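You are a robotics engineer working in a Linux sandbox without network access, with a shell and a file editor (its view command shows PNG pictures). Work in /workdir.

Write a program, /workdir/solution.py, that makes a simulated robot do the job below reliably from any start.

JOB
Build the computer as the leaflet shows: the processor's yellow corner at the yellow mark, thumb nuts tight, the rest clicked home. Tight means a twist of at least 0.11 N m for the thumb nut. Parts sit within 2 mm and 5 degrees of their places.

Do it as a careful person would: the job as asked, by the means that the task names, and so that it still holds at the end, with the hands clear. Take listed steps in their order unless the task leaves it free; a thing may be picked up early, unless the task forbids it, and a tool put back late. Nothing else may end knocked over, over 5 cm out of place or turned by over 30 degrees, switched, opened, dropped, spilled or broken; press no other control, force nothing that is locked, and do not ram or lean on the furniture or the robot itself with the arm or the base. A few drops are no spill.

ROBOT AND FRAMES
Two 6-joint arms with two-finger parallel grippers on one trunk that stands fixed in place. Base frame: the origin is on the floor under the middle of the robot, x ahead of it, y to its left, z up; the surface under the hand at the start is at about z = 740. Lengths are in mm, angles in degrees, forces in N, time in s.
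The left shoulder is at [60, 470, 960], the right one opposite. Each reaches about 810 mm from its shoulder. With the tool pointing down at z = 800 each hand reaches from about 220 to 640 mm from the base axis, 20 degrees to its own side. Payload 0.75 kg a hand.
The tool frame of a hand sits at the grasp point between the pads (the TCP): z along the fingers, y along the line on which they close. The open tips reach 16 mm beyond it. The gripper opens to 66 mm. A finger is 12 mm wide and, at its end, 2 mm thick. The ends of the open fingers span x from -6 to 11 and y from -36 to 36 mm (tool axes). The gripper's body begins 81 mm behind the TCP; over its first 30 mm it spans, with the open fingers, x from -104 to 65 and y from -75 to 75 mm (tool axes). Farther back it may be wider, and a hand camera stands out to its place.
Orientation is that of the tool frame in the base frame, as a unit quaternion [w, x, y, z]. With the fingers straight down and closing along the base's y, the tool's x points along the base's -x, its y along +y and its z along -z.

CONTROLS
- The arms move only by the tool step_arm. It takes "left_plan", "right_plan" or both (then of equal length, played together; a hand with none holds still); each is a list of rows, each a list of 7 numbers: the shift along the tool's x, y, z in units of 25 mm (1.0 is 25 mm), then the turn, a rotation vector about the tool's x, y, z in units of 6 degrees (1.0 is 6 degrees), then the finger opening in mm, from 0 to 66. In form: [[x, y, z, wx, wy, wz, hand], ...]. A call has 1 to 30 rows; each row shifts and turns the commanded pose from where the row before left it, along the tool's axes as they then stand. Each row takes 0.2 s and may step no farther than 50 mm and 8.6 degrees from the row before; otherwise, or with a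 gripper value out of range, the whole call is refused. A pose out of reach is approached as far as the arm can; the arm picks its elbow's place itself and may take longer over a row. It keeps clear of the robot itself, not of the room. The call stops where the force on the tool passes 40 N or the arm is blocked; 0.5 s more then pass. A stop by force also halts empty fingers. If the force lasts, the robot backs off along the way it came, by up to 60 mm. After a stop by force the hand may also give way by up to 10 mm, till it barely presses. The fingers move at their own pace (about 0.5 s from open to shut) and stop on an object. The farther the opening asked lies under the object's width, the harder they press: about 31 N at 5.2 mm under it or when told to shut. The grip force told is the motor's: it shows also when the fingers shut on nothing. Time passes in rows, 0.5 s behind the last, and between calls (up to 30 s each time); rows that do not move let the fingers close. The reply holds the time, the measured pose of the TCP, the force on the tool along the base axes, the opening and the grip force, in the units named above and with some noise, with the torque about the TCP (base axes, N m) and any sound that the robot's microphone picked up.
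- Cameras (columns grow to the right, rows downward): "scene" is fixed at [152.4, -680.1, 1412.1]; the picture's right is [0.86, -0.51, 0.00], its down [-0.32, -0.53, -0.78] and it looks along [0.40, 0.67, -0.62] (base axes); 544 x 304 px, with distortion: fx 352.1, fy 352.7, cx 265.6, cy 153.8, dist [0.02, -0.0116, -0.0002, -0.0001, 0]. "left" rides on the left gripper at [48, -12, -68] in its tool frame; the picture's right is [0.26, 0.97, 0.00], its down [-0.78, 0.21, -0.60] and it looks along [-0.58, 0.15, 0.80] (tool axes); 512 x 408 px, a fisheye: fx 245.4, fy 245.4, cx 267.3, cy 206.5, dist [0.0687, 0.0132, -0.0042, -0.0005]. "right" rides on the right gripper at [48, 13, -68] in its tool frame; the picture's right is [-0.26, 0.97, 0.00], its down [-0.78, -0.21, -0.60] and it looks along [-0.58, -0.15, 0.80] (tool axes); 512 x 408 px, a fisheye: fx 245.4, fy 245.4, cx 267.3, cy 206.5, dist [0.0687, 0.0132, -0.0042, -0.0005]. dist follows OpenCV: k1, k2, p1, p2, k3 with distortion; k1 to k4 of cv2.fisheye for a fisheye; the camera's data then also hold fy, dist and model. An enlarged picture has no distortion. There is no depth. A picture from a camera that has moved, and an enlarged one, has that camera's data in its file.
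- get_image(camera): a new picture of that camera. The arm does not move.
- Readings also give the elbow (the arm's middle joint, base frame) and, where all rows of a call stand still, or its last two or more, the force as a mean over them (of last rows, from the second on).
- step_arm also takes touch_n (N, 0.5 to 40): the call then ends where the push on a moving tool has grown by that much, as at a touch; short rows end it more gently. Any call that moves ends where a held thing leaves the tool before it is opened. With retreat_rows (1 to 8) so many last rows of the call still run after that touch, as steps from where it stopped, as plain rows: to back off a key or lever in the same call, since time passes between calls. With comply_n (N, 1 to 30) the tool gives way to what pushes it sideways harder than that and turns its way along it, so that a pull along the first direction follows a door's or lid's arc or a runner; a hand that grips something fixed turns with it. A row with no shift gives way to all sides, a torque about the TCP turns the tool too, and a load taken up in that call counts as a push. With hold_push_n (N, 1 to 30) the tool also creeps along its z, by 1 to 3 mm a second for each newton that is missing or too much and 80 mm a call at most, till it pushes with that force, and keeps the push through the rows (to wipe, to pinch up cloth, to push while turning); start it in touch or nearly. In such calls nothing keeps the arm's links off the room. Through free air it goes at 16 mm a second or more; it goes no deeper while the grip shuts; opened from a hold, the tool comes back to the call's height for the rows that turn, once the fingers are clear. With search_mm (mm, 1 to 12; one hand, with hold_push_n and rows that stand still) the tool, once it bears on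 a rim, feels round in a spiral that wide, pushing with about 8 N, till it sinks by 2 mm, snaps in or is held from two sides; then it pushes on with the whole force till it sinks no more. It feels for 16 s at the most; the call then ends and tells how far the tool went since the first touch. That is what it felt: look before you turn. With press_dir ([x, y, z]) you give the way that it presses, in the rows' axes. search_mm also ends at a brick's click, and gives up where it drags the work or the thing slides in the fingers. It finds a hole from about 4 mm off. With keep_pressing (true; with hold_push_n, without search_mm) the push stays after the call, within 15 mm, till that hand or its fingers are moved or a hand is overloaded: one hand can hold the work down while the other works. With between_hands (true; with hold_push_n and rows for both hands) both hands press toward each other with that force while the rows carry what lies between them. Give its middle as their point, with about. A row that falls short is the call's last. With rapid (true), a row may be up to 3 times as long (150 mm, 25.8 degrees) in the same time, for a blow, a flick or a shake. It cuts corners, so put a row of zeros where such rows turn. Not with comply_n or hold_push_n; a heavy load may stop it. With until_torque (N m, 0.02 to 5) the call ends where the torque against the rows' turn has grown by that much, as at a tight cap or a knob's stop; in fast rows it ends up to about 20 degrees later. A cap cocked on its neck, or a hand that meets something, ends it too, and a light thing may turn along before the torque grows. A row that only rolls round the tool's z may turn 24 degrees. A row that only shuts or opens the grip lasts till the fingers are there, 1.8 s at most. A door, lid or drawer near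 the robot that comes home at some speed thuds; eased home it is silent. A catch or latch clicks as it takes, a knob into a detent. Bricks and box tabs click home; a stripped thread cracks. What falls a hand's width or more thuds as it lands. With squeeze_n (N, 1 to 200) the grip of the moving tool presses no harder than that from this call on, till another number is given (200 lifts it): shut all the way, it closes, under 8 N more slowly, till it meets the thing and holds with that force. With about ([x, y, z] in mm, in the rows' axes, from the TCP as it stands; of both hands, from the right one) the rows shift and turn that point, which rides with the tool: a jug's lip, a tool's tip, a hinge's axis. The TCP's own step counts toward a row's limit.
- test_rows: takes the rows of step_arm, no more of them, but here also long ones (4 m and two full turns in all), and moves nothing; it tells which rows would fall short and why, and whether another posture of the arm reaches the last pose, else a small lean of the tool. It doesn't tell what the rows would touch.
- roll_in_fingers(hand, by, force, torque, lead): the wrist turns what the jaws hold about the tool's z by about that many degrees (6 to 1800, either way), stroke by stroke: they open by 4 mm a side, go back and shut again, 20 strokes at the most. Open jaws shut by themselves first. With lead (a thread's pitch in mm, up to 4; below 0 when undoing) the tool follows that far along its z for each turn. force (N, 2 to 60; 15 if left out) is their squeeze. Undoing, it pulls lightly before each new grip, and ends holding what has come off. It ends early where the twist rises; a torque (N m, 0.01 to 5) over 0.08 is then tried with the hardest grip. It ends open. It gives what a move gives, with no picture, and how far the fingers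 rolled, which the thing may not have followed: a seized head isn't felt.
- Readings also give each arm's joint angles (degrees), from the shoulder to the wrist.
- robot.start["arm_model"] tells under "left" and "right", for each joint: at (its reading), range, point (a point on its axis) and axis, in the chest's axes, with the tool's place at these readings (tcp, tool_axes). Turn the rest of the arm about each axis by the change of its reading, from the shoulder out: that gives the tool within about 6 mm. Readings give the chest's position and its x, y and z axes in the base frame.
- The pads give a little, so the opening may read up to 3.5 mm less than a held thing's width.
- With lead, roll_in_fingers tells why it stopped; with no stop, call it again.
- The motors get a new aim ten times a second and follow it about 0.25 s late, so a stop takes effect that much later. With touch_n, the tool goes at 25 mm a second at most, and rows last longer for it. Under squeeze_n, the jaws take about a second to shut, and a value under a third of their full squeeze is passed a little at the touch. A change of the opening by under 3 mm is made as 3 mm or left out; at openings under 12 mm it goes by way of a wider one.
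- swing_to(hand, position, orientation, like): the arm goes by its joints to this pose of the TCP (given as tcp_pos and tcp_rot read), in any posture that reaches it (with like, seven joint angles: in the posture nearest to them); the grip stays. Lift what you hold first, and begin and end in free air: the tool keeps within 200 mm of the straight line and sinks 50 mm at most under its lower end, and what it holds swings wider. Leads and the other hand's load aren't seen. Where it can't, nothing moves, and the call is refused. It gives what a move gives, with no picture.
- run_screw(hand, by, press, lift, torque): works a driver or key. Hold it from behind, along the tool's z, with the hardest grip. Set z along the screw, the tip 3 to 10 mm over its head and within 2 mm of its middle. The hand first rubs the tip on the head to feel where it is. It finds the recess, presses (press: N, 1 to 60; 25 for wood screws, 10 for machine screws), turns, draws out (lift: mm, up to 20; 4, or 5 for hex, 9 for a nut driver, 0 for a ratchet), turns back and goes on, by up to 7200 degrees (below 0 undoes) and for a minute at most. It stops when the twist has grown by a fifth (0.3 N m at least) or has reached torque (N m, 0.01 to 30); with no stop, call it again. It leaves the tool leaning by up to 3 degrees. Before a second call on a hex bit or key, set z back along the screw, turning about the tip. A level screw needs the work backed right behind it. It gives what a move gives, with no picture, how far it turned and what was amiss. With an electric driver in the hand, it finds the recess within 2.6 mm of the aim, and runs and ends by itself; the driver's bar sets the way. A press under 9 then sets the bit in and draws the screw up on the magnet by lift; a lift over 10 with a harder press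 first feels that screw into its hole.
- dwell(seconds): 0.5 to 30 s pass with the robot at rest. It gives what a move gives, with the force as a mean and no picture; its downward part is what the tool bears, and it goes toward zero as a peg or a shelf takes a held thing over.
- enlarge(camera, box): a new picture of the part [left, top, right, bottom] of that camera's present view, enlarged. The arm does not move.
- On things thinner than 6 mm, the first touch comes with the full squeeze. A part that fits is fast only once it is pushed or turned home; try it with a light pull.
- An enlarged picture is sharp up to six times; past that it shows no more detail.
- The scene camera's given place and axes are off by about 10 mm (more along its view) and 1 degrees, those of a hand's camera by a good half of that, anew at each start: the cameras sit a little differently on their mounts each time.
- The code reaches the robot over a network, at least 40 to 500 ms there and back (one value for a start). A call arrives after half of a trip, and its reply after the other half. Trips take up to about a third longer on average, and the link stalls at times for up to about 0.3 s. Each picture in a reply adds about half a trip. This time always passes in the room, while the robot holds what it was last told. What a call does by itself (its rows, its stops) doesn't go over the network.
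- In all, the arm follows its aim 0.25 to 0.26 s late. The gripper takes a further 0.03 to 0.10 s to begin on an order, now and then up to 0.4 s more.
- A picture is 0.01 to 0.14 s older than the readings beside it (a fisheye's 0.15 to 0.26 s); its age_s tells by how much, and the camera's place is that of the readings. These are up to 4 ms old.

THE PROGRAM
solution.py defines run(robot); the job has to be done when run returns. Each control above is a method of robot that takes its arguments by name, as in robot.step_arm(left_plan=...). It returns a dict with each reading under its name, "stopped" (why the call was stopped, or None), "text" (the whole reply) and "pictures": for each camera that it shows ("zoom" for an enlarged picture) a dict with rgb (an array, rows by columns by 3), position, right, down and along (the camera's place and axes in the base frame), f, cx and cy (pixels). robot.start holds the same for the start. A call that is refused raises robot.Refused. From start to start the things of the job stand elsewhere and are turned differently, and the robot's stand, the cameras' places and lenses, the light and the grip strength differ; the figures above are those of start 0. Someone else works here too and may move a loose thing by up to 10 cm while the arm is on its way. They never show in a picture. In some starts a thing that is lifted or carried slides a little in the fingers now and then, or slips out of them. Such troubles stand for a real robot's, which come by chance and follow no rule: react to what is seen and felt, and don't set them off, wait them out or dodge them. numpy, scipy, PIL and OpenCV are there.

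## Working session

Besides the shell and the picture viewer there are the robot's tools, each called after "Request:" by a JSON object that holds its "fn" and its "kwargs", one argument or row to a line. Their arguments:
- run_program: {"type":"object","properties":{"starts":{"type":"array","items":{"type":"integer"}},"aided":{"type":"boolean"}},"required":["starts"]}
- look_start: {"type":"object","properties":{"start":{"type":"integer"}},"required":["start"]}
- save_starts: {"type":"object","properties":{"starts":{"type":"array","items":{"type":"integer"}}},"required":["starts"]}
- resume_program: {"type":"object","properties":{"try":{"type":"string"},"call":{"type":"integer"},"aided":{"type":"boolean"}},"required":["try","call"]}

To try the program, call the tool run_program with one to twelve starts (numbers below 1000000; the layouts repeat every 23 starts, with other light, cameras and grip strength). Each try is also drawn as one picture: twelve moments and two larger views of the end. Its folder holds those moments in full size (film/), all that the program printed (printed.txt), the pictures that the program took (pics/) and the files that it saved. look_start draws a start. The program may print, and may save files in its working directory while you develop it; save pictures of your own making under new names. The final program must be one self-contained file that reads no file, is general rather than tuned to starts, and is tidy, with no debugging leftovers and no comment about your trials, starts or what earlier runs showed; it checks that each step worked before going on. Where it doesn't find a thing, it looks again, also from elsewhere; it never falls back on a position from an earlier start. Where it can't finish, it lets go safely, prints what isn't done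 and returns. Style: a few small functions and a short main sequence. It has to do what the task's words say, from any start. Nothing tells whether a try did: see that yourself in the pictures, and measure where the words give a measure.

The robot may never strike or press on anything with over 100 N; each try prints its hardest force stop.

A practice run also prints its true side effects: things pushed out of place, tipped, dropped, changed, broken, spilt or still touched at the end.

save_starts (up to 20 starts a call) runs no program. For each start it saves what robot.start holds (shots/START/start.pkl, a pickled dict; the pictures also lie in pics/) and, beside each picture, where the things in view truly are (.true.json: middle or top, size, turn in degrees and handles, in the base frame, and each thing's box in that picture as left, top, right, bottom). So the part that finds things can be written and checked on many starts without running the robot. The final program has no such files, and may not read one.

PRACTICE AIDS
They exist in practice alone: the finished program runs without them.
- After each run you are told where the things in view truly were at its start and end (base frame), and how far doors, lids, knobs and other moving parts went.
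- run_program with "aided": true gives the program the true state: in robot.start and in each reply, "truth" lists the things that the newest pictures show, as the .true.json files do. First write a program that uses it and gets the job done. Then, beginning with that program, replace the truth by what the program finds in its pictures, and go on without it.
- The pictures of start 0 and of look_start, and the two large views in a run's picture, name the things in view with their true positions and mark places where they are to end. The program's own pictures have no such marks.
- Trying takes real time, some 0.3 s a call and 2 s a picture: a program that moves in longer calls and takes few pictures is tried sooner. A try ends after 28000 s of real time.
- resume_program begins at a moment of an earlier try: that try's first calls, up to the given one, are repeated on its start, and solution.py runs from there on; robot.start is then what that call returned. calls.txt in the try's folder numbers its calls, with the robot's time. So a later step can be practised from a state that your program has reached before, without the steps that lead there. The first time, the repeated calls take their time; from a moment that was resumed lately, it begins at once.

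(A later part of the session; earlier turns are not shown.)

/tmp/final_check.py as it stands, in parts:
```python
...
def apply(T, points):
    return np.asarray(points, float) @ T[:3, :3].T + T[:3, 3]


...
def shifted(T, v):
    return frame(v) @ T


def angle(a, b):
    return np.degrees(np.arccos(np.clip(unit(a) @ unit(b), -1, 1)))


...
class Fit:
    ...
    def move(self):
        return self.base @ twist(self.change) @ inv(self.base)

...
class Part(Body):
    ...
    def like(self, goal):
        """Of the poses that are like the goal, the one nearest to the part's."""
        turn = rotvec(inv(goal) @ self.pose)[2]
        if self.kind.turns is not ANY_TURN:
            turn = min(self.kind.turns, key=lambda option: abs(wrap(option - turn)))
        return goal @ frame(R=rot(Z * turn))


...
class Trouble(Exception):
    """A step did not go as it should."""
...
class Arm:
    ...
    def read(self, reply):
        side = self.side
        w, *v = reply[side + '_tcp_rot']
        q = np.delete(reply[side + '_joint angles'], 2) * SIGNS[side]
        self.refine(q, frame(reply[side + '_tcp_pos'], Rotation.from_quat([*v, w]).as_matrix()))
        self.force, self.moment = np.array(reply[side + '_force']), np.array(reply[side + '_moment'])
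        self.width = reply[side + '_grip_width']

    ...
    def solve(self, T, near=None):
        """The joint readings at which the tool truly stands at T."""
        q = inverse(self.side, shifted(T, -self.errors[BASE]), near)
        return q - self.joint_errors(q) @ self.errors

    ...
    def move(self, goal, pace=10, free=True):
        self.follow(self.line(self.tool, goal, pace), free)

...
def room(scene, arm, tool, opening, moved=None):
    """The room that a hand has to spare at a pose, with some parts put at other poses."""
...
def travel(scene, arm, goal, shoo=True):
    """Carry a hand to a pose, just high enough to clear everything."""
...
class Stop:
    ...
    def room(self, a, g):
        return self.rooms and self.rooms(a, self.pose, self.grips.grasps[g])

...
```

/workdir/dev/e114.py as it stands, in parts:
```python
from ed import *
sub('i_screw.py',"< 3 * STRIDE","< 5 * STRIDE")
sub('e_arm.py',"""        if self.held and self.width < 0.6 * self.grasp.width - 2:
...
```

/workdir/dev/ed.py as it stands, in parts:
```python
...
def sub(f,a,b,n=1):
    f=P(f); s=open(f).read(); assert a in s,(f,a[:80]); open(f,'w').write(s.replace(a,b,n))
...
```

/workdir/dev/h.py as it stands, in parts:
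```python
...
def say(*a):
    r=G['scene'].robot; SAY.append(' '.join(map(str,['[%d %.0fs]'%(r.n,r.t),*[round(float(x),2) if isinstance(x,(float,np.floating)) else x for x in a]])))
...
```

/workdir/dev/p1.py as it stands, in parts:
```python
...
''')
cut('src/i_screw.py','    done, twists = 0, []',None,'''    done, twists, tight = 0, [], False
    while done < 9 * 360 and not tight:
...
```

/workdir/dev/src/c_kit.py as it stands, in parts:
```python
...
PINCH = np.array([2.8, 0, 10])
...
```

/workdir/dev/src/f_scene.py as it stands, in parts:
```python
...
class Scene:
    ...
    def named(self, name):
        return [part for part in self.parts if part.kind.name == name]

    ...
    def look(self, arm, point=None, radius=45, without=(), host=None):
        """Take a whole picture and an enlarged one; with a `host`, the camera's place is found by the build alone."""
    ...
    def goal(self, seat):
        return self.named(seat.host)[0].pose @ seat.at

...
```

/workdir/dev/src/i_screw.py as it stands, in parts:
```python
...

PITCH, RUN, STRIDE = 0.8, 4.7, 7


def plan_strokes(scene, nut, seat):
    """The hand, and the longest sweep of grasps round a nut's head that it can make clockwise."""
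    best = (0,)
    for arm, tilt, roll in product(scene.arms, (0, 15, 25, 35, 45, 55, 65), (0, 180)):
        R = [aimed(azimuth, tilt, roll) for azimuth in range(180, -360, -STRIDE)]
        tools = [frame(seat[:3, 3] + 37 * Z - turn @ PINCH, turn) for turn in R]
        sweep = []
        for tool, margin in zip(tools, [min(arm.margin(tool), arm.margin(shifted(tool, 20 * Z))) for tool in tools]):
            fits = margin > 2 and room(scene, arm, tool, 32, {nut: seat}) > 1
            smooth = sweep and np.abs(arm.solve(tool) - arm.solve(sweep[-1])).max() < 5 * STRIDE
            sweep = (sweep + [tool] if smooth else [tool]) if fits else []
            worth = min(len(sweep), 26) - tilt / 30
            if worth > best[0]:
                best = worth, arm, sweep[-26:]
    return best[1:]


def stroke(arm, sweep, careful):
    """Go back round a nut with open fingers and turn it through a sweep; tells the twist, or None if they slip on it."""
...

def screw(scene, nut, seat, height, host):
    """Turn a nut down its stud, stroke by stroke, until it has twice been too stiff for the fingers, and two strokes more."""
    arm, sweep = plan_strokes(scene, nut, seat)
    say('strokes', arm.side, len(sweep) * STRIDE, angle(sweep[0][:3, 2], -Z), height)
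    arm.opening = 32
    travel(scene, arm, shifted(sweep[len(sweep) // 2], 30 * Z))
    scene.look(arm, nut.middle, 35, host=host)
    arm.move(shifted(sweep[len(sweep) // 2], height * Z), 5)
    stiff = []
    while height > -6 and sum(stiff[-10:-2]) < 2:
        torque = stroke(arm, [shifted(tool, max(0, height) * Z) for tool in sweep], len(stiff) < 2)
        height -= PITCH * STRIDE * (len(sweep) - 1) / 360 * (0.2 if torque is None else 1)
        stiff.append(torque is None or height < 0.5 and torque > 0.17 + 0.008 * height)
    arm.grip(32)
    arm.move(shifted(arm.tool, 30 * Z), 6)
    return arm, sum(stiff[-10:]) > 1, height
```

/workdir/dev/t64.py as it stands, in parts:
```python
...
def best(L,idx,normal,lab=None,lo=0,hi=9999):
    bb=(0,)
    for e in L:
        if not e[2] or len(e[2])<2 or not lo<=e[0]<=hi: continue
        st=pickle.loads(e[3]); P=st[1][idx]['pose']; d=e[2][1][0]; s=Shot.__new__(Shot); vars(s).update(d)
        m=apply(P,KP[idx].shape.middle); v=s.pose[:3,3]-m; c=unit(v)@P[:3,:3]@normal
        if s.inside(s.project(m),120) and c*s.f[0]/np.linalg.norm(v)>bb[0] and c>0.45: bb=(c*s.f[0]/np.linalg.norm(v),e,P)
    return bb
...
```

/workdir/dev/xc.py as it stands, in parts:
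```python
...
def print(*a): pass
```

```bash
cd /workdir/dev; cut -c1-330 /workdir/runs/061_start467/say.txt | sed 's/  */ /g'
```

```text
[478 0s] strokes left 98 45.0 4.7
[478 0s] travel left None 97.9 126.35 96.35
[479 1167s] left step_arm 2 q [-41.92 48.18 64.35 48.58 30.52 117.6 ] aim-q [-0.05 -2.38 -0.78 0.63 -0.11 -0.18] mid [ 0.01 -1.51 -0.56 -0.01 -0.11 0.14] F [-0.5 0.7 -1.1] 32.0 tcp [ 69.21 158.87 121.46]
[480 1168s] left swing_to 0 q [-41.93 48.14 64.35 49.18 30.74 117. ] aim-q [-0.05 -2.33 -0.78 0.02 -0.33 0.42] mid [ 0.01 -1.5 -0.53 0.22 -0.13 0.03] F [-0.9 0.4 0. ] 32.0 tcp [ 69.8 159.82 122.38]
[481 1175s] left step_arm 30 q [-35.1 46.32 65.01 1.29 23.63 18.29] aim-q [ 0.2 -2.33 -0.18 0.13 -0.48 -0.7 ] mid [ 0.01 -1.54 -0.56 -0.01 -0.39 0.02] F [ 2.9 -1.6 -1.3] 32.0 tcp [ 72.78 160.2 124.26]
[482 1177s] left step_arm 7 q [-34.42 48.94 66.08 -4.32 19.12 8.77] aim-q [ 0.22 -0.54 -0.2 -0.15 -0.37 0.17] mid [ 0.01 -1.55 -0.55 -0.03 -0.39 0.02] F [0.5 0. 1.1] 32.0 tcp [ 75.28 160.45 96.84]
[485 1178s] locate left 3 True 1.3 0.72 461 3.55
[485 1178s] locate left 1 False 1.3 0.83 108 6.44
[486 1182s] left step_arm 7 q [-34.39 51.56 66.19 -5.01 16.52 9.48] aim-q [ 0.24 -0.74 -0.12 -0.67 -0.56 0.46] mid [ 0. -1.53 -0.55 -0.03 -0.36 -0.01] F [-0.2 0.5 1.3] 32.0 tcp [ 75.32 160.83 70.17]
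[486 1182s] sweep [-45.44 66.26 36.36 46.92 56.74 -75.12] 2.632268882936174 [ 74.1 156.25 71.05]
[486 1182s] sweep [-44.37 61.23 46.52 47.6 47.62 -72.7 ] 7.660388548224134 [ 74.01 156.87 71.05]
[486 1182s] sweep [-43.09 57.74 53.56 47.3 39.6 -68.4 ] 11.14666660096951 [ 74. 157.49 71.05]
[486 1182s] sweep [-41.61 55.19 58.72 45.45 32.3 -61.99] 13.699701864066284 [ 74.06 158.11 71.05]
[486 1182s] sweep [-39.96 53.35 62.43 40.85 25.76 -52.49] 15.53332911998578 [ 74.19 158.72 71.05]
[486 1182s] sweep [-38.17 52.15 64.88 31.53 20.34 -38.03] 12.313833761966478 [ 74.4 159.3 71.05]
[486 1182s] sweep [-36.3 51.52 66.15 15.4 16.87 -16.59] 8.848949325546474 [ 74.67 159.86 71.05]
[486 1182s] sweep [-34.39 51.45 66.28 -5.5 16.47 9.65] 8.44390002002304 [ 75.02 160.38 71.05]
[486 1182s] sweep [-32.51 51.95 65.28 -23.24 19.3 32.7 ] 11.274842135544993 [ 75.42 160.85 71.05]
[486 1182s] sweep [-30.7 53.01 63.12 -34.03 24.35 48.68] 15.873705935250683 [ 75.88 161.27 71.05]
[486 1182s] sweep [-29.01 54.69 59.72 -39.53 30.67 59.16] 14.19405452466144 [ 76.39 161.63 71.05]
[486 1182s] sweep [-27.48 57.06 54.93 -41.91 37.81 66.18] 11.8242803250903 [ 76.93 161.93 71.05]
[486 1182s] sweep [-26.15 60.3 48.4 -42.5 45.65 70.93] 8.590317101226475 [ 77.51 162.16 71.05]
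[486 1182s] sweep [-25.04 64.86 39.19 -42.02 54.43 73.83] 4.03423091773432 [ 78.11 162.31 71.05]
[487 1182s] TRUE ["{'name': 'green motherboard', 'centre': [570.0, -25.0, 781.0], 'size': [200.0, 200.0, 30.0], 'yaw': -72.0, 'tilt': 0, 'foot_top_z': [766.0, 796.0]}"]
[488 1186s] left step_arm 14 q [-45.46 66.02 37.1 47. 56.37 -75.32] aim-q [-0.22 -0.41 -1.6 0.09 0.49 -0.08] mid [ 0. -1.54 -0.49 0.32 -0.04 0.02] F [-3.5 3.7 1.1] 32.0 tcp [ 73.16 156.7 69.77]
[489 1188s] left swing_to 0 q [-45.47 66.06 36.57 46.61 56.92 -74.93] aim-q [-0.21 -0.44 -1.06 0.47 -0.06 -0.46] mid [ 0. -1.5 -0.62 0.3 0.02 0.06] F [-1.7 3.1 0. ] 32.0 tcp [ 73. 156.54 71.77]
[489 1188s] start [ 1.16 -0.29 -0.69]
[490 1189s] left step_arm 1 q [-45.33 66.03 36.48 46.62 56.43 -74.91] aim-q [ 0.19 -1.19 0.21 0.85 -0.62 -0.55] mid [ 0. -1.54 -0.58 0.35 -0.04 0.03] F [-0.8 1.4 0.1] 32.0 tcp [ 74.89 156.14 72.95]
[491 1190s] left step_arm 1 q [-45.34 66.34 36.52 46.98 56.46 -75.32] aim-q [-0.3 -0.65 -1.07 0.42 -0.02 -0.19] mid [-0.01 -1.53 -0.52 0.41 -0.1 -0.02] F [-2.7 3.4 1.4] 32.0 tcp [ 74.8 157.18 69.76]
[492 1191s] left step_arm 1 q [-45.54 66.65 35.23 46.79 57.28 -75.23] aim-q [-0.23 -1.12 -0.01 0.46 -0.48 -0.05] mid [-0.02 -1.54 -0.53 0.39 -0.11 0.01] F [-3.2 3.4 0.8] 32.0 tcp [ 74.75 154.85 73.59]
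[493 1192s] left step_arm 1 q [-45.48 66.68 35.43 46.57 57.13 -74.63] aim-q [ 0.25 -2.01 0.06 0.26 -0.33 0.29] mid [-0.01 -1.63 -0.35 0.43 -0.24 0.01] F [ 1.4 -2.9 -0.9] 32.0 tcp [ 74.4 155.25 71.54]
[494 1193s] left step_arm 1 q [-45.46 66.7 35.41 46.5 57.63 -74.49] aim-q [-0.25 -2.3 0.07 0.32 -0.28 0.02] mid [-0.01 -1.62 -0.33 0.43 -0.22 0. ] F [ 1.1 -1.6 -0.3] 32.0 tcp [ 73.79 156.94 71.04]
[495 1199s] left step_arm 22 q [-25.09 64.72 39.81 -42.13 54. 74.17] aim-q [ 0.27 -0.51 -1.32 -0.14 0.22 -0.03] mid [-0.01 -1.62 -0.32 -0.36 -0.28 -0.05] F [-5.4 1.8 0.8] 16.2 tcp [ 77.46 162.6 69.53]
[495 1199s] [ 0.64 -0.3 1.52] [ 0.06 -0.03 0.06] [-5.4 1.8 0.8] 16.2
[496 1204s] left step_arm 22 q [-45.53 66.15 36.69 46.71 56.33 -74.92] aim-q [-0.18 -0.62 -1.03 0.5 0.28 -0.59] mid [-0.01 -1.63 -0.32 0.42 -0.26 -0.05] F [-2.8 2.5 0.6] 32.0 tcp [ 73.12 154.71 70.51]
[497 1205s] left swing_to 0 q [-45.53 66.15 36.32 46.59 56.75 -74.82] aim-q [-0.19 -0.62 -0.66 0.62 -0.14 -0.68] mid [ 0.01 -1.59 -0.39 0.46 -0.2 -0.09] F [-1.7 1.8 0.1] 32.0 tcp [ 73.32 155.03 72.28]
[497 1205s] start [ 0.8 1.26 -1.42]
[498 1206s] left step_arm 1 q [-45.43 66.14 36.31 46.59 56.75 -74.33] aim-q [ 0.3 -1.88 0.19 0.43 -0.84 -0.28] mid [ 0. -1.59 -0.44 0.44 -0.16 -0.05] F [-1.9 2.3 0.2] 32.0 tcp [ 74.01 155.93 72.48]
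[499 1208s] left step_arm 1 q [-45.43 66.19 36.14 46.77 56.57 -74.64] aim-q [-0.07 -1.44 0.7 0.75 -0.95 -0.99] mid [ 0.01 -1.59 -0.4 0.44 -0.26 -0.15] F [-0.8 1.8 0.6] 32.0 tcp [ 74.96 155.26 73.57]
[500 1209s] left step_arm 1 q [-45.43 66.2 36.14 46.89 56.54 -74.92] aim-q [-0.12 -1.75 1.14 0.72 -0.98 -0.88] mid [ 0.01 -1.59 -0.02 0.47 -0.35 -0.24] F [ 0.9 -0.2 -0.4] 32.0 tcp [ 75.17 155.27 73.67]
[501 1210s] left step_arm 1 q [-45.51 66.21 36.62 47. 56.58 -75.11] aim-q [-0.17 -2.11 1.08 0.68 -0.98 -0.87] mid [ 0.01 -1.59 0.14 0.49 -0.42 -0.3 ] F [ 2. -2. -0.9] 32.0 tcp [ 73.54 155.99 70.68]
[502 1216s] left step_arm 23 q [-25.08 64.73 39.89 -42.2 54.13 74.12] aim-q [ 0.28 -0.42 -1.01 -0.01 -0.15 -0.26] mid [ 0.01 -1.58 0.17 -0.29 -0.51 -0.35] F [-7.1 3.9 3.9] 16.2 tcp [ 76.79 162.66 69.06]
[502 1216s] [ 1.34 -0.36 1.8 ] [ 0. -0.27 0.02] [-7.1 3.9 3.9] 16.2
[503 1221s] left step_arm 22 q [-45.64 65.96 37.63 47.29 56.27 -76.11] aim-q [-0.06 -0.33 -1.59 -0. 0.09 0.29] mid [ 0.01 -1.58 0.17 0.5 -0.48 -0.35] F [-3.2 2.8 1.4] 32.0 tcp [ 71.41 156.3 67.84]
[504 1222s] left swing_to 0 q [-45.64 66.05 37.34 47.19 56.38 -76.11] aim-q [-0.05 -0.42 -1.3 0.1 -0.02 0.29] mid [ 0.04 -1.52 -0.06 0.44 -0.41 -0.12] F [ 0.2 -0.7 -0.2] 32.0 tcp [ 71.63 155.86 68.32]
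[504 1222s] start [2.49 0.4 2.33]
[505 1224s] left step_arm 2 q [-45.39 66.4 36.49 46.9 56.56 -75.42] aim-q [ 0.18 -0.68 -0.95 0.33 0. 0.48] mid [ 0.03 -1.55 -0.25 0.43 -0.3 -0.07] F [-1.9 1.1 0.8] 32.0 tcp [ 74.2 156.98 69.1 ]
[506 1225s] left step_arm 2 q [-45.42 66.41 36.25 47.29 56.8 -75.01] aim-q [-0.24 -1.19 -0.76 0.25 -0.22 0.11] mid [ 0.01 -1.55 -0.27 0.44 -0.27 -0.03] F [ 0.3 0.4 -0.3] 32.0 tcp [ 74.97 157.28 71.15]
[507 1226s] left step_arm 1 q [-45.58 66.46 36.82 47.63 56.56 -75.51] aim-q [-0.2 -1.83 -0.22 0.2 -0.26 0.04] mid [ 0.01 -1.55 -0.26 0.43 -0.29 -0.06] F [ 2.6 -1.7 -0.1] 32.0 tcp [ 73.23 156.89 67.69]
[508 1227s] left step_arm 2 q [-45.42 66.37 35.91 46.6 56.92 -74.5 ] aim-q [ 0.19 -2.48 -0.39 0.55 -0.32 -0.37] mid [ 0.01 -1.56 -0.35 0.35 -0.26 0.01] F [ 0. 0.4 -0.8] 32.0 tcp [ 74.49 155.92 72.28]
[509 1228s] left step_arm 1 q [-45.44 66.29 36.6 46.88 56.29 -74.89] aim-q [ 0.23 -2.72 0.54 0.9 -0.6 -1.11] mid [ 0. -1.56 -0.28 0.42 -0.3 -0.12] F [ 3.8 -3.8 -1.1] 32.0 tcp [ 74.1 155.74 69.82]
[510 1234s] left step_arm 23 q [-25.27 64.54 40.22 -42.1 53.85 74. ] aim-q [ 0.43 -0.13 -1.72 -0.14 0.28 -0.02] mid [ 0.01 -1.59 -0.2 -0.31 -0.34 -0.24] F [-6.6 3.2 2.8] 16.2 tcp [ 75.82 161.35 69.12]
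[510 1234s] [2.31 0.93 1.54] [0.15 0.04 0.02] [-6.6 3.2 2.8] 16.2
[511 1234s] TRUE ["{'name': 'green motherboard', 'centre': [569.0, -25.0, 781.0], 'size': [200.0, 200.0, 30.0], 'yaw': -72.0, 'tilt': 0, 'foot_top_z': [766.0, 796.0]}"]
[512 1240s] left step_arm 22 q [-45.48 65.94 37.61 47.18 55.84 -75.6 ] aim-q [-0.19 -0.22 -1.94 0.1 0.68 -0.13] mid [ 0.01 -1.6 -0.2 0.47 -0.32 -0.24] F [-3.7 4. 1.5] 32.0 tcp [ 72.92 156.21 68.25]
[513 1241s] left swing_to 0 q [-45.46 65.94 37.3 47.1 56.15 -75.63] aim-q [-0.21 -0.22 -1.64 0.18 0.37 -0.1 ] mid [ 0.01 -1.52 -0.42 0.43 -0.18 -0.17] F [-0.8 1.5 -0.2] 32.0 tcp [ 73.32 156.55 69.83]
[513 1241s] start [ 0.79 -0.27 0.62]
[514 1247s] left step_arm 22 q [-25.32 64.58 40.13 -42.19 54.03 74. ] aim-q [ 0.49 -0.09 -1.98 -0.11 0.26 0.14] mid [ 0.01 -1.54 -0.46 -0.36 -0.17 -0.1 ] F [-8.7 4.9 2.5] 16.2 tcp [ 75.02 160.56 69.26]
[514 1247s] [3.14 1.74 1.19] [0.05 0.11 0.07] [-8.7 4.9 2.5] 16.2
[515 1252s] left step_arm 22 q [-45.65 66.47 36.52 47.39 56.54 -75.72] aim-q [-0.03 -0.66 -1.2 -0.15 0.13 0.11] mid [ 0.01 -1.55 -0.46 0.43 -0.15 -0.1 ] F [-2.3 2.7 0.2] 32.0 tcp [ 73.16 155.16 69.09]
[516 1253s] left swing_to 0 q [-45.64 66.49 35.85 47.11 56.85 -75.3 ] aim-q [-0.05 -0.68 -0.53 0.14 -0.17 -0.31] mid [ 0.04 -1.57 -0.5 0.36 -0.13 -0.01] F [ 1.4 -0.7 -0.8] 32.0 tcp [ 74. 154.26 72.36]
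[516 1253s] start [ 0.06 2.02 -2.14]
[517 1254s] left step_arm 1 q [-45.52 66.49 36.53 47.32 56.44 -75.29] aim-q [ 0.25 -2.23 -0.2 0.17 -0.04 0.14] mid [ 0.02 -1.57 -0.51 0.38 -0.12 -0.01] F [ 2.1 -2.7 -0.6] 32.0 tcp [ 73.95 156.05 68.71]
[518 1256s] left step_arm 2 q [-45.42 66.2 36.11 46.71 56.87 -75.2 ] aim-q [ 0.21 -2.31 -0.77 0.41 -0.13 0.29] mid [ 0.03 -1.57 -0.54 0.31 -0.08 -0.01] F [ 0.3 0.1 -0.3] 32.0 tcp [ 74.52 156.12 73.26]
[519 1257s] left step_arm 1 q [-45.41 66.19 36.65 46.98 56.26 -75.62] aim-q [ 0.23 -2.61 0.31 0.77 -0.43 -0.42] mid [ 0.03 -1.57 -0.5 0.35 -0.12 -0.01] F [ 3.6 -4.1 -0.9] 32.0 tcp [ 74.56 156. 70.91]
[520 1262s] left step_arm 22 q [-25.41 65.28 38.65 -41.92 55.16 73.77] aim-q [ 0.59 -0.83 -0.4 -0.41 -0.88 0.46] mid [ 0.03 -1.58 -0.43 -0.39 -0.16 -0.03] F [-9.3 4.8 2.4] 16.2 tcp [ 74.19 158.72 69.42]
[520 1262s] [4.06 3.59 0.84] [-0.01 -0.15 0.07] [-9.3 4.8 2.4] 16.2
[521 1268s] left step_arm 22 q [-45.45 66.63 35.86 46.6 56.83 -74.75] aim-q [-0.2 -0.86 -0.44 0.62 -0.15 -0.8 ] mid [ 0.03 -1.59 -0.43 0.4 -0.14 -0.03] F [-3. 3.1 0.8] 32.0 tcp [ 74.1 155.65 69.71]
[522 1269s] left swing_to 0 q [-45.43 66.9 35.3 46.63 57.15 -74.68] aim-q [-0.22 -1.14 0.12 0.59 -0.48 -0.87] mid [ 0.02 -1.63 -0.35 0.48 -0.18 -0.11] F [ 2.9 -2.6 -0.3] 32.0 tcp [ 74.81 155.98 69.96]
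[522 1269s] start [-0.69 0.26 0.09]
[523 1274s] left step_arm 22 q [-25.54 65.22 39.04 -41.84 54.87 73.67] aim-q [ 0.73 -0.82 -0.67 -0.45 -0.61 0.54] mid [ 0.01 -1.6 -0.42 -0.33 -0.17 -0.07] F [-8.8 4. 2.7] 16.2 tcp [ 73.13 158.11 67.68]
[523 1274s] [5.13 4.17 2.39] [ 0.05 -0.13 0.05] [-8.8 4. 2.7] 16.2
[524 1274s] TRUE ["{'name': 'green motherboard', 'centre': [567.0, -24.0, 781.0], 'size': [200.0, 200.0, 30.0], 'yaw': -71.0, 'tilt': 0, 'foot_top_z': [766.0, 796.0]}"]
[525 1280s] left step_arm 22 q [-45.48 66.49 36.34 46.9 56.63 -75.08] aim-q [-0.2 -0.77 -0.8 0.38 0.02 -0.53] mid [ 0.01 -1.61 -0.42 0.45 -0.15 -0.07] F [-3.6 2.8 1. ] 32.0 tcp [ 73.71 156.07 69.01]
[526 1282s] left swing_to 0 q [-45.48 66.51 35.9 46.79 56.78 -75.11] aim-q [-0.2 -0.79 -0.36 0.5 -0.14 -0.49] mid [ 0.02 -1.62 -0.42 0.47 -0.15 -0.09] F [ 1. -1.5 -0.3] 32.0 tcp [ 74.39 155.36 71.2 ]
[526 1282s] start [-0.3 0.92 -1.36]
[527 1287s] left step_arm 23 q [-25.62 64.96 39.59 -42.14 54.8 74.08] aim-q [ 0.81 -0.55 -1.25 -0.17 -0.54 0.16] mid [ 0.01 -1.59 -0.46 -0.34 -0.15 -0.06] F [-9.8 4.4 2.9] 16.2 tcp [ 71.41 157.33 67.74]
[527 1287s] [6.88 4.97 2.12] [ 0.14 -0.03 0.07] [-9.8 4.4 2.9] 16.2
[528 1293s] left step_arm 22 q [-45.6 66.39 36.61 47.4 56.63 -75.51] aim-q [-0.09 -0.66 -1.1 -0.11 0.02 -0.1 ] mid [ 0.01 -1.6 -0.46 0.45 -0.13 -0.06] F [-2.9 3.3 1.1] 32.0 tcp [ 73.31 156.07 69.4 ]
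[529 1294s] left swing_to 0 q [-45.61 66.46 35.99 47.2 56.82 -75.13] aim-q [-0.07 -0.73 -0.48 0.08 -0.17 -0.48] mid [ 0.03 -1.6 -0.51 0.38 -0.14 -0.01] F [ 2.5 -1.2 -0.1] 32.0 tcp [ 74.06 154.8 72.07]
[529 1294s] start [ 0. 1.44 -2.46]
[530 1295s] left step_arm 1 q [-45.54 66.43 36.51 47.38 56.45 -75.13] aim-q [ 0.28 -2.06 -0.03 0.3 -0.15 -0.12] mid [ 0.02 -1.59 -0.52 0.39 -0.12 -0.01] F [ 3.3 -2.7 -0.4] 32.0 tcp [ 74.08 155.85 69.59]
[531 1301s] left step_arm 23 q [-26. 64.85 39.64 -41.92 54.55 73.58] aim-q [ 1.2 -0.39 -1.38 -0.49 -0.27 0.72] mid [ 0.03 -1.58 -0.49 -0.44 -0.12 -0.01] F [-9.6 3.8 2.7] 14.4 tcp [ 69.85 154.01 68.47]
[531 1301s] [8.43 8.28 1.19] [ 0. -0.1 0.1] [-9.6 3.8 2.7] 14.4
[532 1306s] left step_arm 22 q [-45.5 66.7 35.84 46.71 57.03 -75.09] aim-q [-0.17 -0.92 -0.41 0.49 -0.36 -0.49] mid [ 0.03 -1.59 -0.5 0.35 -0.1 -0.01] F [-4.3 3.8 0.3] 32.4 tcp [ 73.6 156. 69.11]
[533 1307s] left swing_to 0 q [-45.51 66.95 35.39 46.6 57.02 -75.02] aim-q [-0.16 -1.17 0.04 0.6 -0.36 -0.56] mid [ 0.03 -1.63 -0.41 0.4 -0.19 -0.04] F [ 3.1 -2.9 -0.8] 32.4 tcp [ 74.11 155.1 68.89]
[533 1307s] start [0.02 1.17 0.56]
[534 1313s] left step_arm 23 q [-26.07 64.93 39.71 -42.12 54.64 73.78] aim-q [ 1.27 -0.5 -1.33 -0.25 -0.43 0.53] mid [ 0.02 -1.6 -0.45 -0.38 -0.17 -0.02] F [-10.3 3.9 2.5] 13.7 tcp [ 68.55 153.11 67.41]
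[534 1313s] [9.78 9.19 2.05] [0.07 0.02 0.09] [-10.3 3.9 2.5] 13.7
Traceback (most recent call last):
 File "solution.py", line 2474, in run
 experiment(G['scene'])
 ~~~~~~~~~~^^^^^^^^^^^^
 File "solution.py", line 2500, in experiment
 secure(scene,seat,nut)
 ~~~~~~^^^^^^^^^^^^^^^^
 File "solution.py", line 2336, in secure
 arm, tight, left = screw(scene, part, goal, np.clip(misfit(part, goal)[1] + 1.5, 0, RUN), host)
 ~~~~~^^^^^^^^^^^^^^^^^^^^^^^^^^^^^^^^^^^^^^^^^^^^^^^^^^^^^^^^^^^^^^^^^^^^^^^
 File "solution.py", line 2129, in screw
 torque = stroke(arm, [shifted(tool, max(0, height) * Z) for tool in sweep], len(stiff) < 2)
 File "solution.py", line 2498, in st
 return olds(arm,sweep,careful)
 File "solution.py", line 2115, in stroke
 raise Trouble('the thumb nut is not on its stud')
<run_path>.Trouble: the thumb nut is not on its stud

[534 1313s] end
```

```bash
cd /workdir/dev; cat src/f_scene.py; sed -n '/^STEPS/,/^$/p' src/c_kit.py; grep -n "class Seat" -A12 src/c_kit.py
```

```text
# ---------------------------------------------------------------- the scene as the robot knows it

FLOOR = np.diag([0.02, 0.02, 0.02, 0.004, 0.004, 0.004])
ADRIFT = np.diag([2, 2, 1, 0.3, 0.3, 0.6]) ** 2


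class Scene:
    """The bench, the parts and both arms, kept in line with the hand cameras' pictures."""

    def __init__(self, robot):
        self.robot = robot
        self.bench, self.leaflet = Body(BENCH, frame()), Body(LEAFLET, frame())
        self.parts = [Part(kind, home) for kind in KINDS.values() for home in kind.homes]
        self.arms = [Arm(robot, side) for side in SHOULDER]

    def other(self, arm):
        return self.arms[arm is self.arms[0]]

    def holder(self, part):
        return next((arm for arm in self.arms if arm.held is part), None)

    def named(self, name):
        return [part for part in self.parts if part.kind.name == name]

    def hands(self):
        return [body for arm in self.arms for body in arm.bodies()]

    def things(self):
        return [self.bench, self.leaflet] + [part for part in self.parts if part.seen]

    def marks(self, without=()):
        return [self.bench] + [part for part in self.parts if part.sure and part not in without]

    def pictures(self, arm, point=None, radius=None):
        """The whole view of a hand's camera at rest, and an enlarged one of a ball round a point."""
        arm.call('dwell', seconds=0.5)
        wide, found = Shot(arm.sample, arm.tool @ arm.eye), []
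        if point is not None and wide.inside(wide.project(point), 20):
            half = np.clip(wide.f[0] * max(radius, 45) / np.linalg.norm(point - wide.pose[:3, 3]), 40, 130)
            middle = np.clip(wide.project(point), half, wide.size - half)
            reply = self.robot.enlarge(camera=arm.side, box=[int(v) for v in (*(middle - half), *(middle + half))])
            found = [reply['pictures']['zoom']]
        found.insert(0, self.robot.get_image(camera=arm.side)['pictures'][arm.side])
        return [Shot(picture, wide.pose) for picture in found]

    def locate(self, arm, shots, marks=None, search=True):
        """Find the camera among the things whose places are sure, and learn the arm's errors from that."""
        marks = marks or self.marks()
        others = self.hands() + [body for body in self.things() if body not in marks]
        for widen in (1.3, 3) if search else (1.3,):
            H, tool = arm.sensitivity(), arm.tool
            spread = np.linalg.cholesky(H @ arm.doubt @ H.T + np.diag([1, 1, 1, 0.1, 0.1, 0.1]))
            fit = Fit(shots, marks, others, frame(tool[:3, 3]), widen * spread, search)
            surprise = np.sum(np.linalg.solve(spread, fit.change) ** 2)
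            found = fit.score > 0.45 and fit.count > 50 + 12 * surprise
            say('locate', arm.side, len(marks), found, widen, fit.score, fit.count, surprise)
            if found:
                arm.learn(inv(fit.move) @ tool, 4 * fit.doubt + FLOOR)
                break
        for shot in shots:
            shot.pose, shot.hands = arm.tool @ arm.eye, self.hands()
        if arm.held:
            arm.held.pose = arm.tool @ inv(arm.grasp.pose)
        return found

    def look(self, arm, point=None, radius=45, without=(), host=None):
        """Take a whole picture and an enlarged one; with a `host`, the camera's place is found by the build alone."""
        shots, marks = self.pictures(arm, point, radius), self.marks(without)
        arm.located = bool(host) and self.locate(arm, shots[:1], self.build())
        if not arm.located:
            self.locate(arm, shots[:1], marks)
        if len(shots) > 1:
            shots[1].pose = shots[0].pose
            arm.located |= self.locate(arm, shots, [host] if host else marks, search=False) and bool(host)
        return shots

    def build(self):
        return [part for part in self.parts if part.fitted]

    def goal(self, seat):
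        return self.named(seat.host)[0].pose @ seat.at

    def track_build(self, arm, spread):
        """The plate slides on the mat when it is pushed: follow it with all that is on it."""
        build, shots = self.build(), self.pictures(arm)
        self.locate(arm, shots, self.marks(build))
        others = self.hands() + [body for body in self.things() if body not in build]
        base, H = frame(build[0].middle), arm.sensitivity(build[0].middle - arm.tool[:3, 3])
        slide = np.diag(spread * np.array([1, 1, 0, 0, 0, 0.4])) ** 2
        doubt = slide + 2 * H @ arm.doubt @ H.T + 3 * FLOOR
        fit = Fit(shots, build, others, base, np.linalg.cholesky(doubt))
        move = base @ twist(slide @ np.linalg.solve(doubt + 4 * fit.doubt, fit.change)) @ inv(base)
        for part in build if fit.score > 0.5 and fit.good else ():
            part.pose = move @ part.pose
        say('build', fit.score, fit.change, untwist(build[0].pose)); snap('build', shots)
        return fit.score > 0.5 and fit.good

    def calibrate_eye(self, arm, shots):
        """Find where the camera sits on its hand from the outline of the open fingers."""
        options, usual = [], EYES[arm.side]
        for nearer in (0, -0.08, 0.08):
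            camera = arm.tool @ shifted(usual, nearer * (PINCH - usual[:3, 3]))
            for spread in ([5, 5, 6, 0.4, 0.4, 0.4], [3, 3, 4, 0.3, 0.3, 0.3]):
                for shot in shots:
                    shot.pose = camera
                fit = Fit(shots, arm.bodies()[:2], [], camera, spread)
                camera = inv(fit.move) @ camera
            options.append((fit.score, inv(arm.tool) @ camera))
        say('eye', [(round(score, 3), (eye - usual)[:3, 3].round(1)) for score, eye in options])
        arm.eye = max(options, key=lambda option: option[0])[1]

    def find_kit(self, shots):
        """Shift the kit under the first pictures until its colours match them."""
        xs, ys = np.meshgrid(np.arange(-200, 200, 14.0), np.arange(-440, 440, 14.0))
        eye = np.array([0, 0, 5000.0])
        rays = unit(np.c_[xs.ravel(), ys.ravel(), np.zeros(xs.size)] - eye)
        depth, _, _, colour = cast([self.bench] + self.parts, eye, rays)
        points, model = eye + rays * depth[:, None], hue(colour)
        shifts = np.array([(x, y, 0) for x in range(-120, 121, 10) for y in range(-180, 181, 10)], float)
        total = np.zeros(len(shifts))
        for shot in shots:
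            pixels = shot.project(points + shifts[:, None])
            seen = lookup(cv2.GaussianBlur(shot.rgb, (0, 0), 4), pixels)
            w = (shot.inside(pixels) & (seen.max(-1) > 55))[..., None]
            a, b = (w * (v - (w * v).sum(1, keepdims=True) / (1 + w.sum(1, keepdims=True))) for v in (hue(seen), model))
            total += (a * b).sum((1, 2)) / np.sqrt(((a * a).sum((1, 2)) + 3) * ((b * b).sum((1, 2)) + 3))
        for arm in self.arms:
            arm.errors[BASE] -= shifts[total.argmax()]

    def fit(self, part, shots, spread, at=None, price=0.02):
        others = self.hands() + [body for body in self.things() if body is not part]
        return Fit(shots, [part], others, frame(part.middle if at is None else at), spread, price=price)

    def measure(self, part, shots, prior, at=None, loose=0):
        """Correct a part's pose from one camera's shots, which tell its distance poorly.

        `prior` is the covariance of its error about a point, `loose` the camera's; returns the fit and what is left of the first.
        """
        base = frame(part.middle if at is None else at)
        fit = self.fit(part, shots, 1.5 * np.linalg.cholesky(prior + loose), base[:3, 3])
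        if not fit.good:
            return fit, prior
        sight = np.r_[unit(part.middle - shots[0].pose[:3, 3]), 0, 0, 0] * min(1, 70 / part.shape.radius)
        gain = prior @ np.linalg.inv(prior + loose + 4 * fit.doubt + 3 * FLOOR + 6 * np.outer(sight, sight))
        part.pose = base @ twist(gain @ fit.change) @ inv(base) @ part.pose
        return fit, prior - gain @ prior

    def catch_slide(self, arm, shots, usual):
        """Follow a held part that has sunk or swung in the fingers, if that explains the shots clearly better."""
        part, tool = arm.held, arm.tool
        pinch, closing = apply(tool, PINCH), tool[:3, 1]
        sink, swing = np.r_[Z - closing * closing[2], 0, 0, 0], np.r_[0, 0, 0, closing]
        start = best = part.pose
        plain = self.fit(part, shots, 1.5 * np.linalg.cholesky(usual), pinch)
        least, guesses = plain.score, [(0, 0, 9, 4), (0, 0, 3, 14)]
        guesses += [(sunk, 0, 4, 4) for sunk in (13, -10) if plain.score < 0.62]
        guesses += [(0, turn, 4, 10) for turn in (-25, 25, -50, 50, -75, 75) if plain.score < 0.45]
        for sunk, turn, mm, degrees in guesses:
            spread = np.linalg.cholesky(2 * usual + mm ** 2 * np.outer(sink, sink) + degrees ** 2 * np.outer(swing, swing))
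            part.pose = shifted(turned(start, turn * closing, pinch), -sunk * sink[:3])
            fit = self.fit(part, shots, spread, pinch, price=0.008)
            say(' try', sunk, turn, fit.score, fit.count, fit.change)
            if fit.good and fit.count > 0.8 * plain.count and fit.score > max(least, plain.score + (0.2 if turn else 0.08)):
                best, least = fit.move @ part.pose, fit.score
        part.pose = best
        say('slide', plain.score, plain.count, least, gap(best, start))

    def measure_held(self, arm, own, watched=()):
        """Measure how a part sits in the fingers, from the hand's own shots and maybe those of the other hand."""
        part, tool = arm.held, arm.tool
        pinch, axes = apply(tool, PINCH), np.kron(np.eye(2), tool[:3, :3]) * [1.5, 0.6, 1.5, 0.8, 2, 0.8]
        arm.grasp.square()
        part.pose, doubt, good = tool @ inv(arm.grasp.pose), axes @ axes.T, False
        self.catch_slide(arm, [*own, *watched], doubt)
        loose = ADRIFT * (bool(watched) and not arm.located)
        if watched:
            fit, doubt = self.measure(part, watched, doubt + loose, pinch)
            good = fit.good
            snap('held %.2f' % fit.score, watched)
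        fit, _ = self.measure(part, own, doubt, pinch, loose)
        snap('held %.2f' % fit.score, own)
        arm.grasp.pose = inv(part.pose) @ tool
        return good or fit.good
STEPS = (
    Seat('motherboard', 'plate', (45.2, 39.7, 18.5), 10.5, 3.5),
    *[Seat('thumb nut', 'plate', (x, y, 25), 4.3, 1.5) for x, y in ((-44.9, -50.2), (135.1, 129.8))],
    Seat('processor', 'motherboard', (42, 12, 4), 3, 4),
    Seat('cooler', 'motherboard', (42, 12, 8), 10.5, 4),
    *[Seat('thumb nut', 'motherboard', (42, y, 21.2), 4.3, 1.5) for y in (-40, 64)],
    Seat('heat sink', 'motherboard', (-16, 25, 4), 3, 3.5, 26),
    Seat('fan', 'cooler', (0, 0, 32), 4, 3.5, 26),
    *[Seat('memory stick', 'motherboard', (30, y, 4), 5, 3.2, 26) for y in (-65.9, -87.9)],
    Seat('sound card', 'motherboard', (-88, 46.4, 4), 5, 3.2, 26),
    Seat('graphics card', 'motherboard', (-52, 16, 4), 5, 3.2, 26),
    Seat('power button', 'plate', (-29.8, -110.6, 12), 16, 10, 20),
    *[Seat('drive', 'plate', (95.5, y, 10), 22, 16, 26) for y in (-93, -127)])
228:class Seat:
229-    """A place on a host for a kind of part.
230-
231-    Its guides begin `entry` mm higher, and hold the part from `inside` mm on; `force` is the most that clicks it home.
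232-    """
233-
234-    def __init__(self, name, host, at, entry, inside, force=0):
235-        self.name, self.host, self.at, self.entry, self.inside, self.force = name, host, frame(at), entry, inside, force
236-
237-
238-STEPS = (
239-    Seat('motherboard', 'plate', (45.2, 39.7, 18.5), 10.5, 3.5),
240-    *[Seat('thumb nut', 'plate', (x, y, 25), 4.3, 1.5) for x, y in ((-44.9, -50.2), (135.1, 129.8))],
```

```bash
cd /workdir/dev; python - <<'E'
from ed import *
sub('i_screw.py',"""            fits = margin > 2 and room(scene, arm, tool, 32, {nut: seat}) > 1
""","""            fits = margin > 2 and arm.solve(tool)[2] > STEADY_ELBOW and room(scene, arm, tool, 32, {nut: seat}) > 1
""")
sub('i_screw.py',"PITCH, RUN, STRIDE = 0.8, 4.7, 7\n","PITCH, RUN, STRIDE, STEADY_ELBOW = 0.8, 4.7, 7, 37\n")
sub('i_screw.py',"""    return best[1:]
""","""    if best[0] < 3:
        raise Trouble('no hand can turn the thumb nut')
    return best[1:]
""")
s=open('src/i_screw.py').read()
s=s[:s.index('def screw(')]+'''def straddle(scene, nut, seat, height):
    """Bring open fingers round the head of a nut that has so far to go down its stud; tells the hand and its sweep."""
    bottom = shifted(nut.like(scene.goal(seat)), -RUN * Z)
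    nut.pose = shifted(bottom, height * Z)
    arm, sweep = plan_strokes(scene, nut, bottom)
    say('strokes', arm.side, len(sweep) * STRIDE, angle(sweep[0][:3, 2], -Z), height)
    arm.opening = 32
    travel(scene, arm, shifted(sweep[len(sweep) // 2], 30 * Z))
    scene.look(arm, nut.middle, 35, host=scene.named(seat.host)[0])
    arm.move(shifted(sweep[len(sweep) // 2], height * Z), 5)
    return arm, sweep


def screw(scene, nut, seat, height):
    """Turn a nut down its stud, stroke by stroke, until it has twice been too stiff for the fingers, and two strokes more.

    The strokes can make the plate creep, so the hand looks afresh when they come to end elsewhere.
    """
    stiff, ends = [], []
    while True:
        if not ends:
            arm, sweep = straddle(scene, nut, seat, max(0, height))
        torque = stroke(arm, [shifted(tool, max(0, height) * Z) for tool in sweep], len(stiff) < 2)
        height -= PITCH * STRIDE * (len(sweep) - 1) / 360 * (0.2 if torque is None else 1)
        stiff.append(torque is None or height < 0.5 and torque > 0.17 + 0.008 * height)
        ends.append(apply(arm.tool, PINCH)[:2])
'''
print(s[-200:])
E
git status 2>/dev/null | head -1; cat ed.py
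```

```text
TRIDE * (len(sweep) - 1) / 360 * (0.2 if torque is None else 1)
        stiff.append(torque is None or height < 0.5 and torque > 0.17 + 0.008 * height)
        ends.append(apply(arm.tool, PINCH)[:2])

import os
def P(f): return '/workdir/dev/src/'+f if os.path.exists('/workdir/dev/src/'+f) else '/workdir/dev/'+f
def sub(f,a,b,n=1):
    f=P(f); s=open(f).read(); assert a in s,(f,a[:80]); open(f,'w').write(s.replace(a,b,n))
def cut(f,a,b,new):
    f=P(f); s=open(f).read(); i=s.index(a); j=s.index(b,i+1) if b else len(s); open(f,'w').write(s[:i]+new+s[j:])
```

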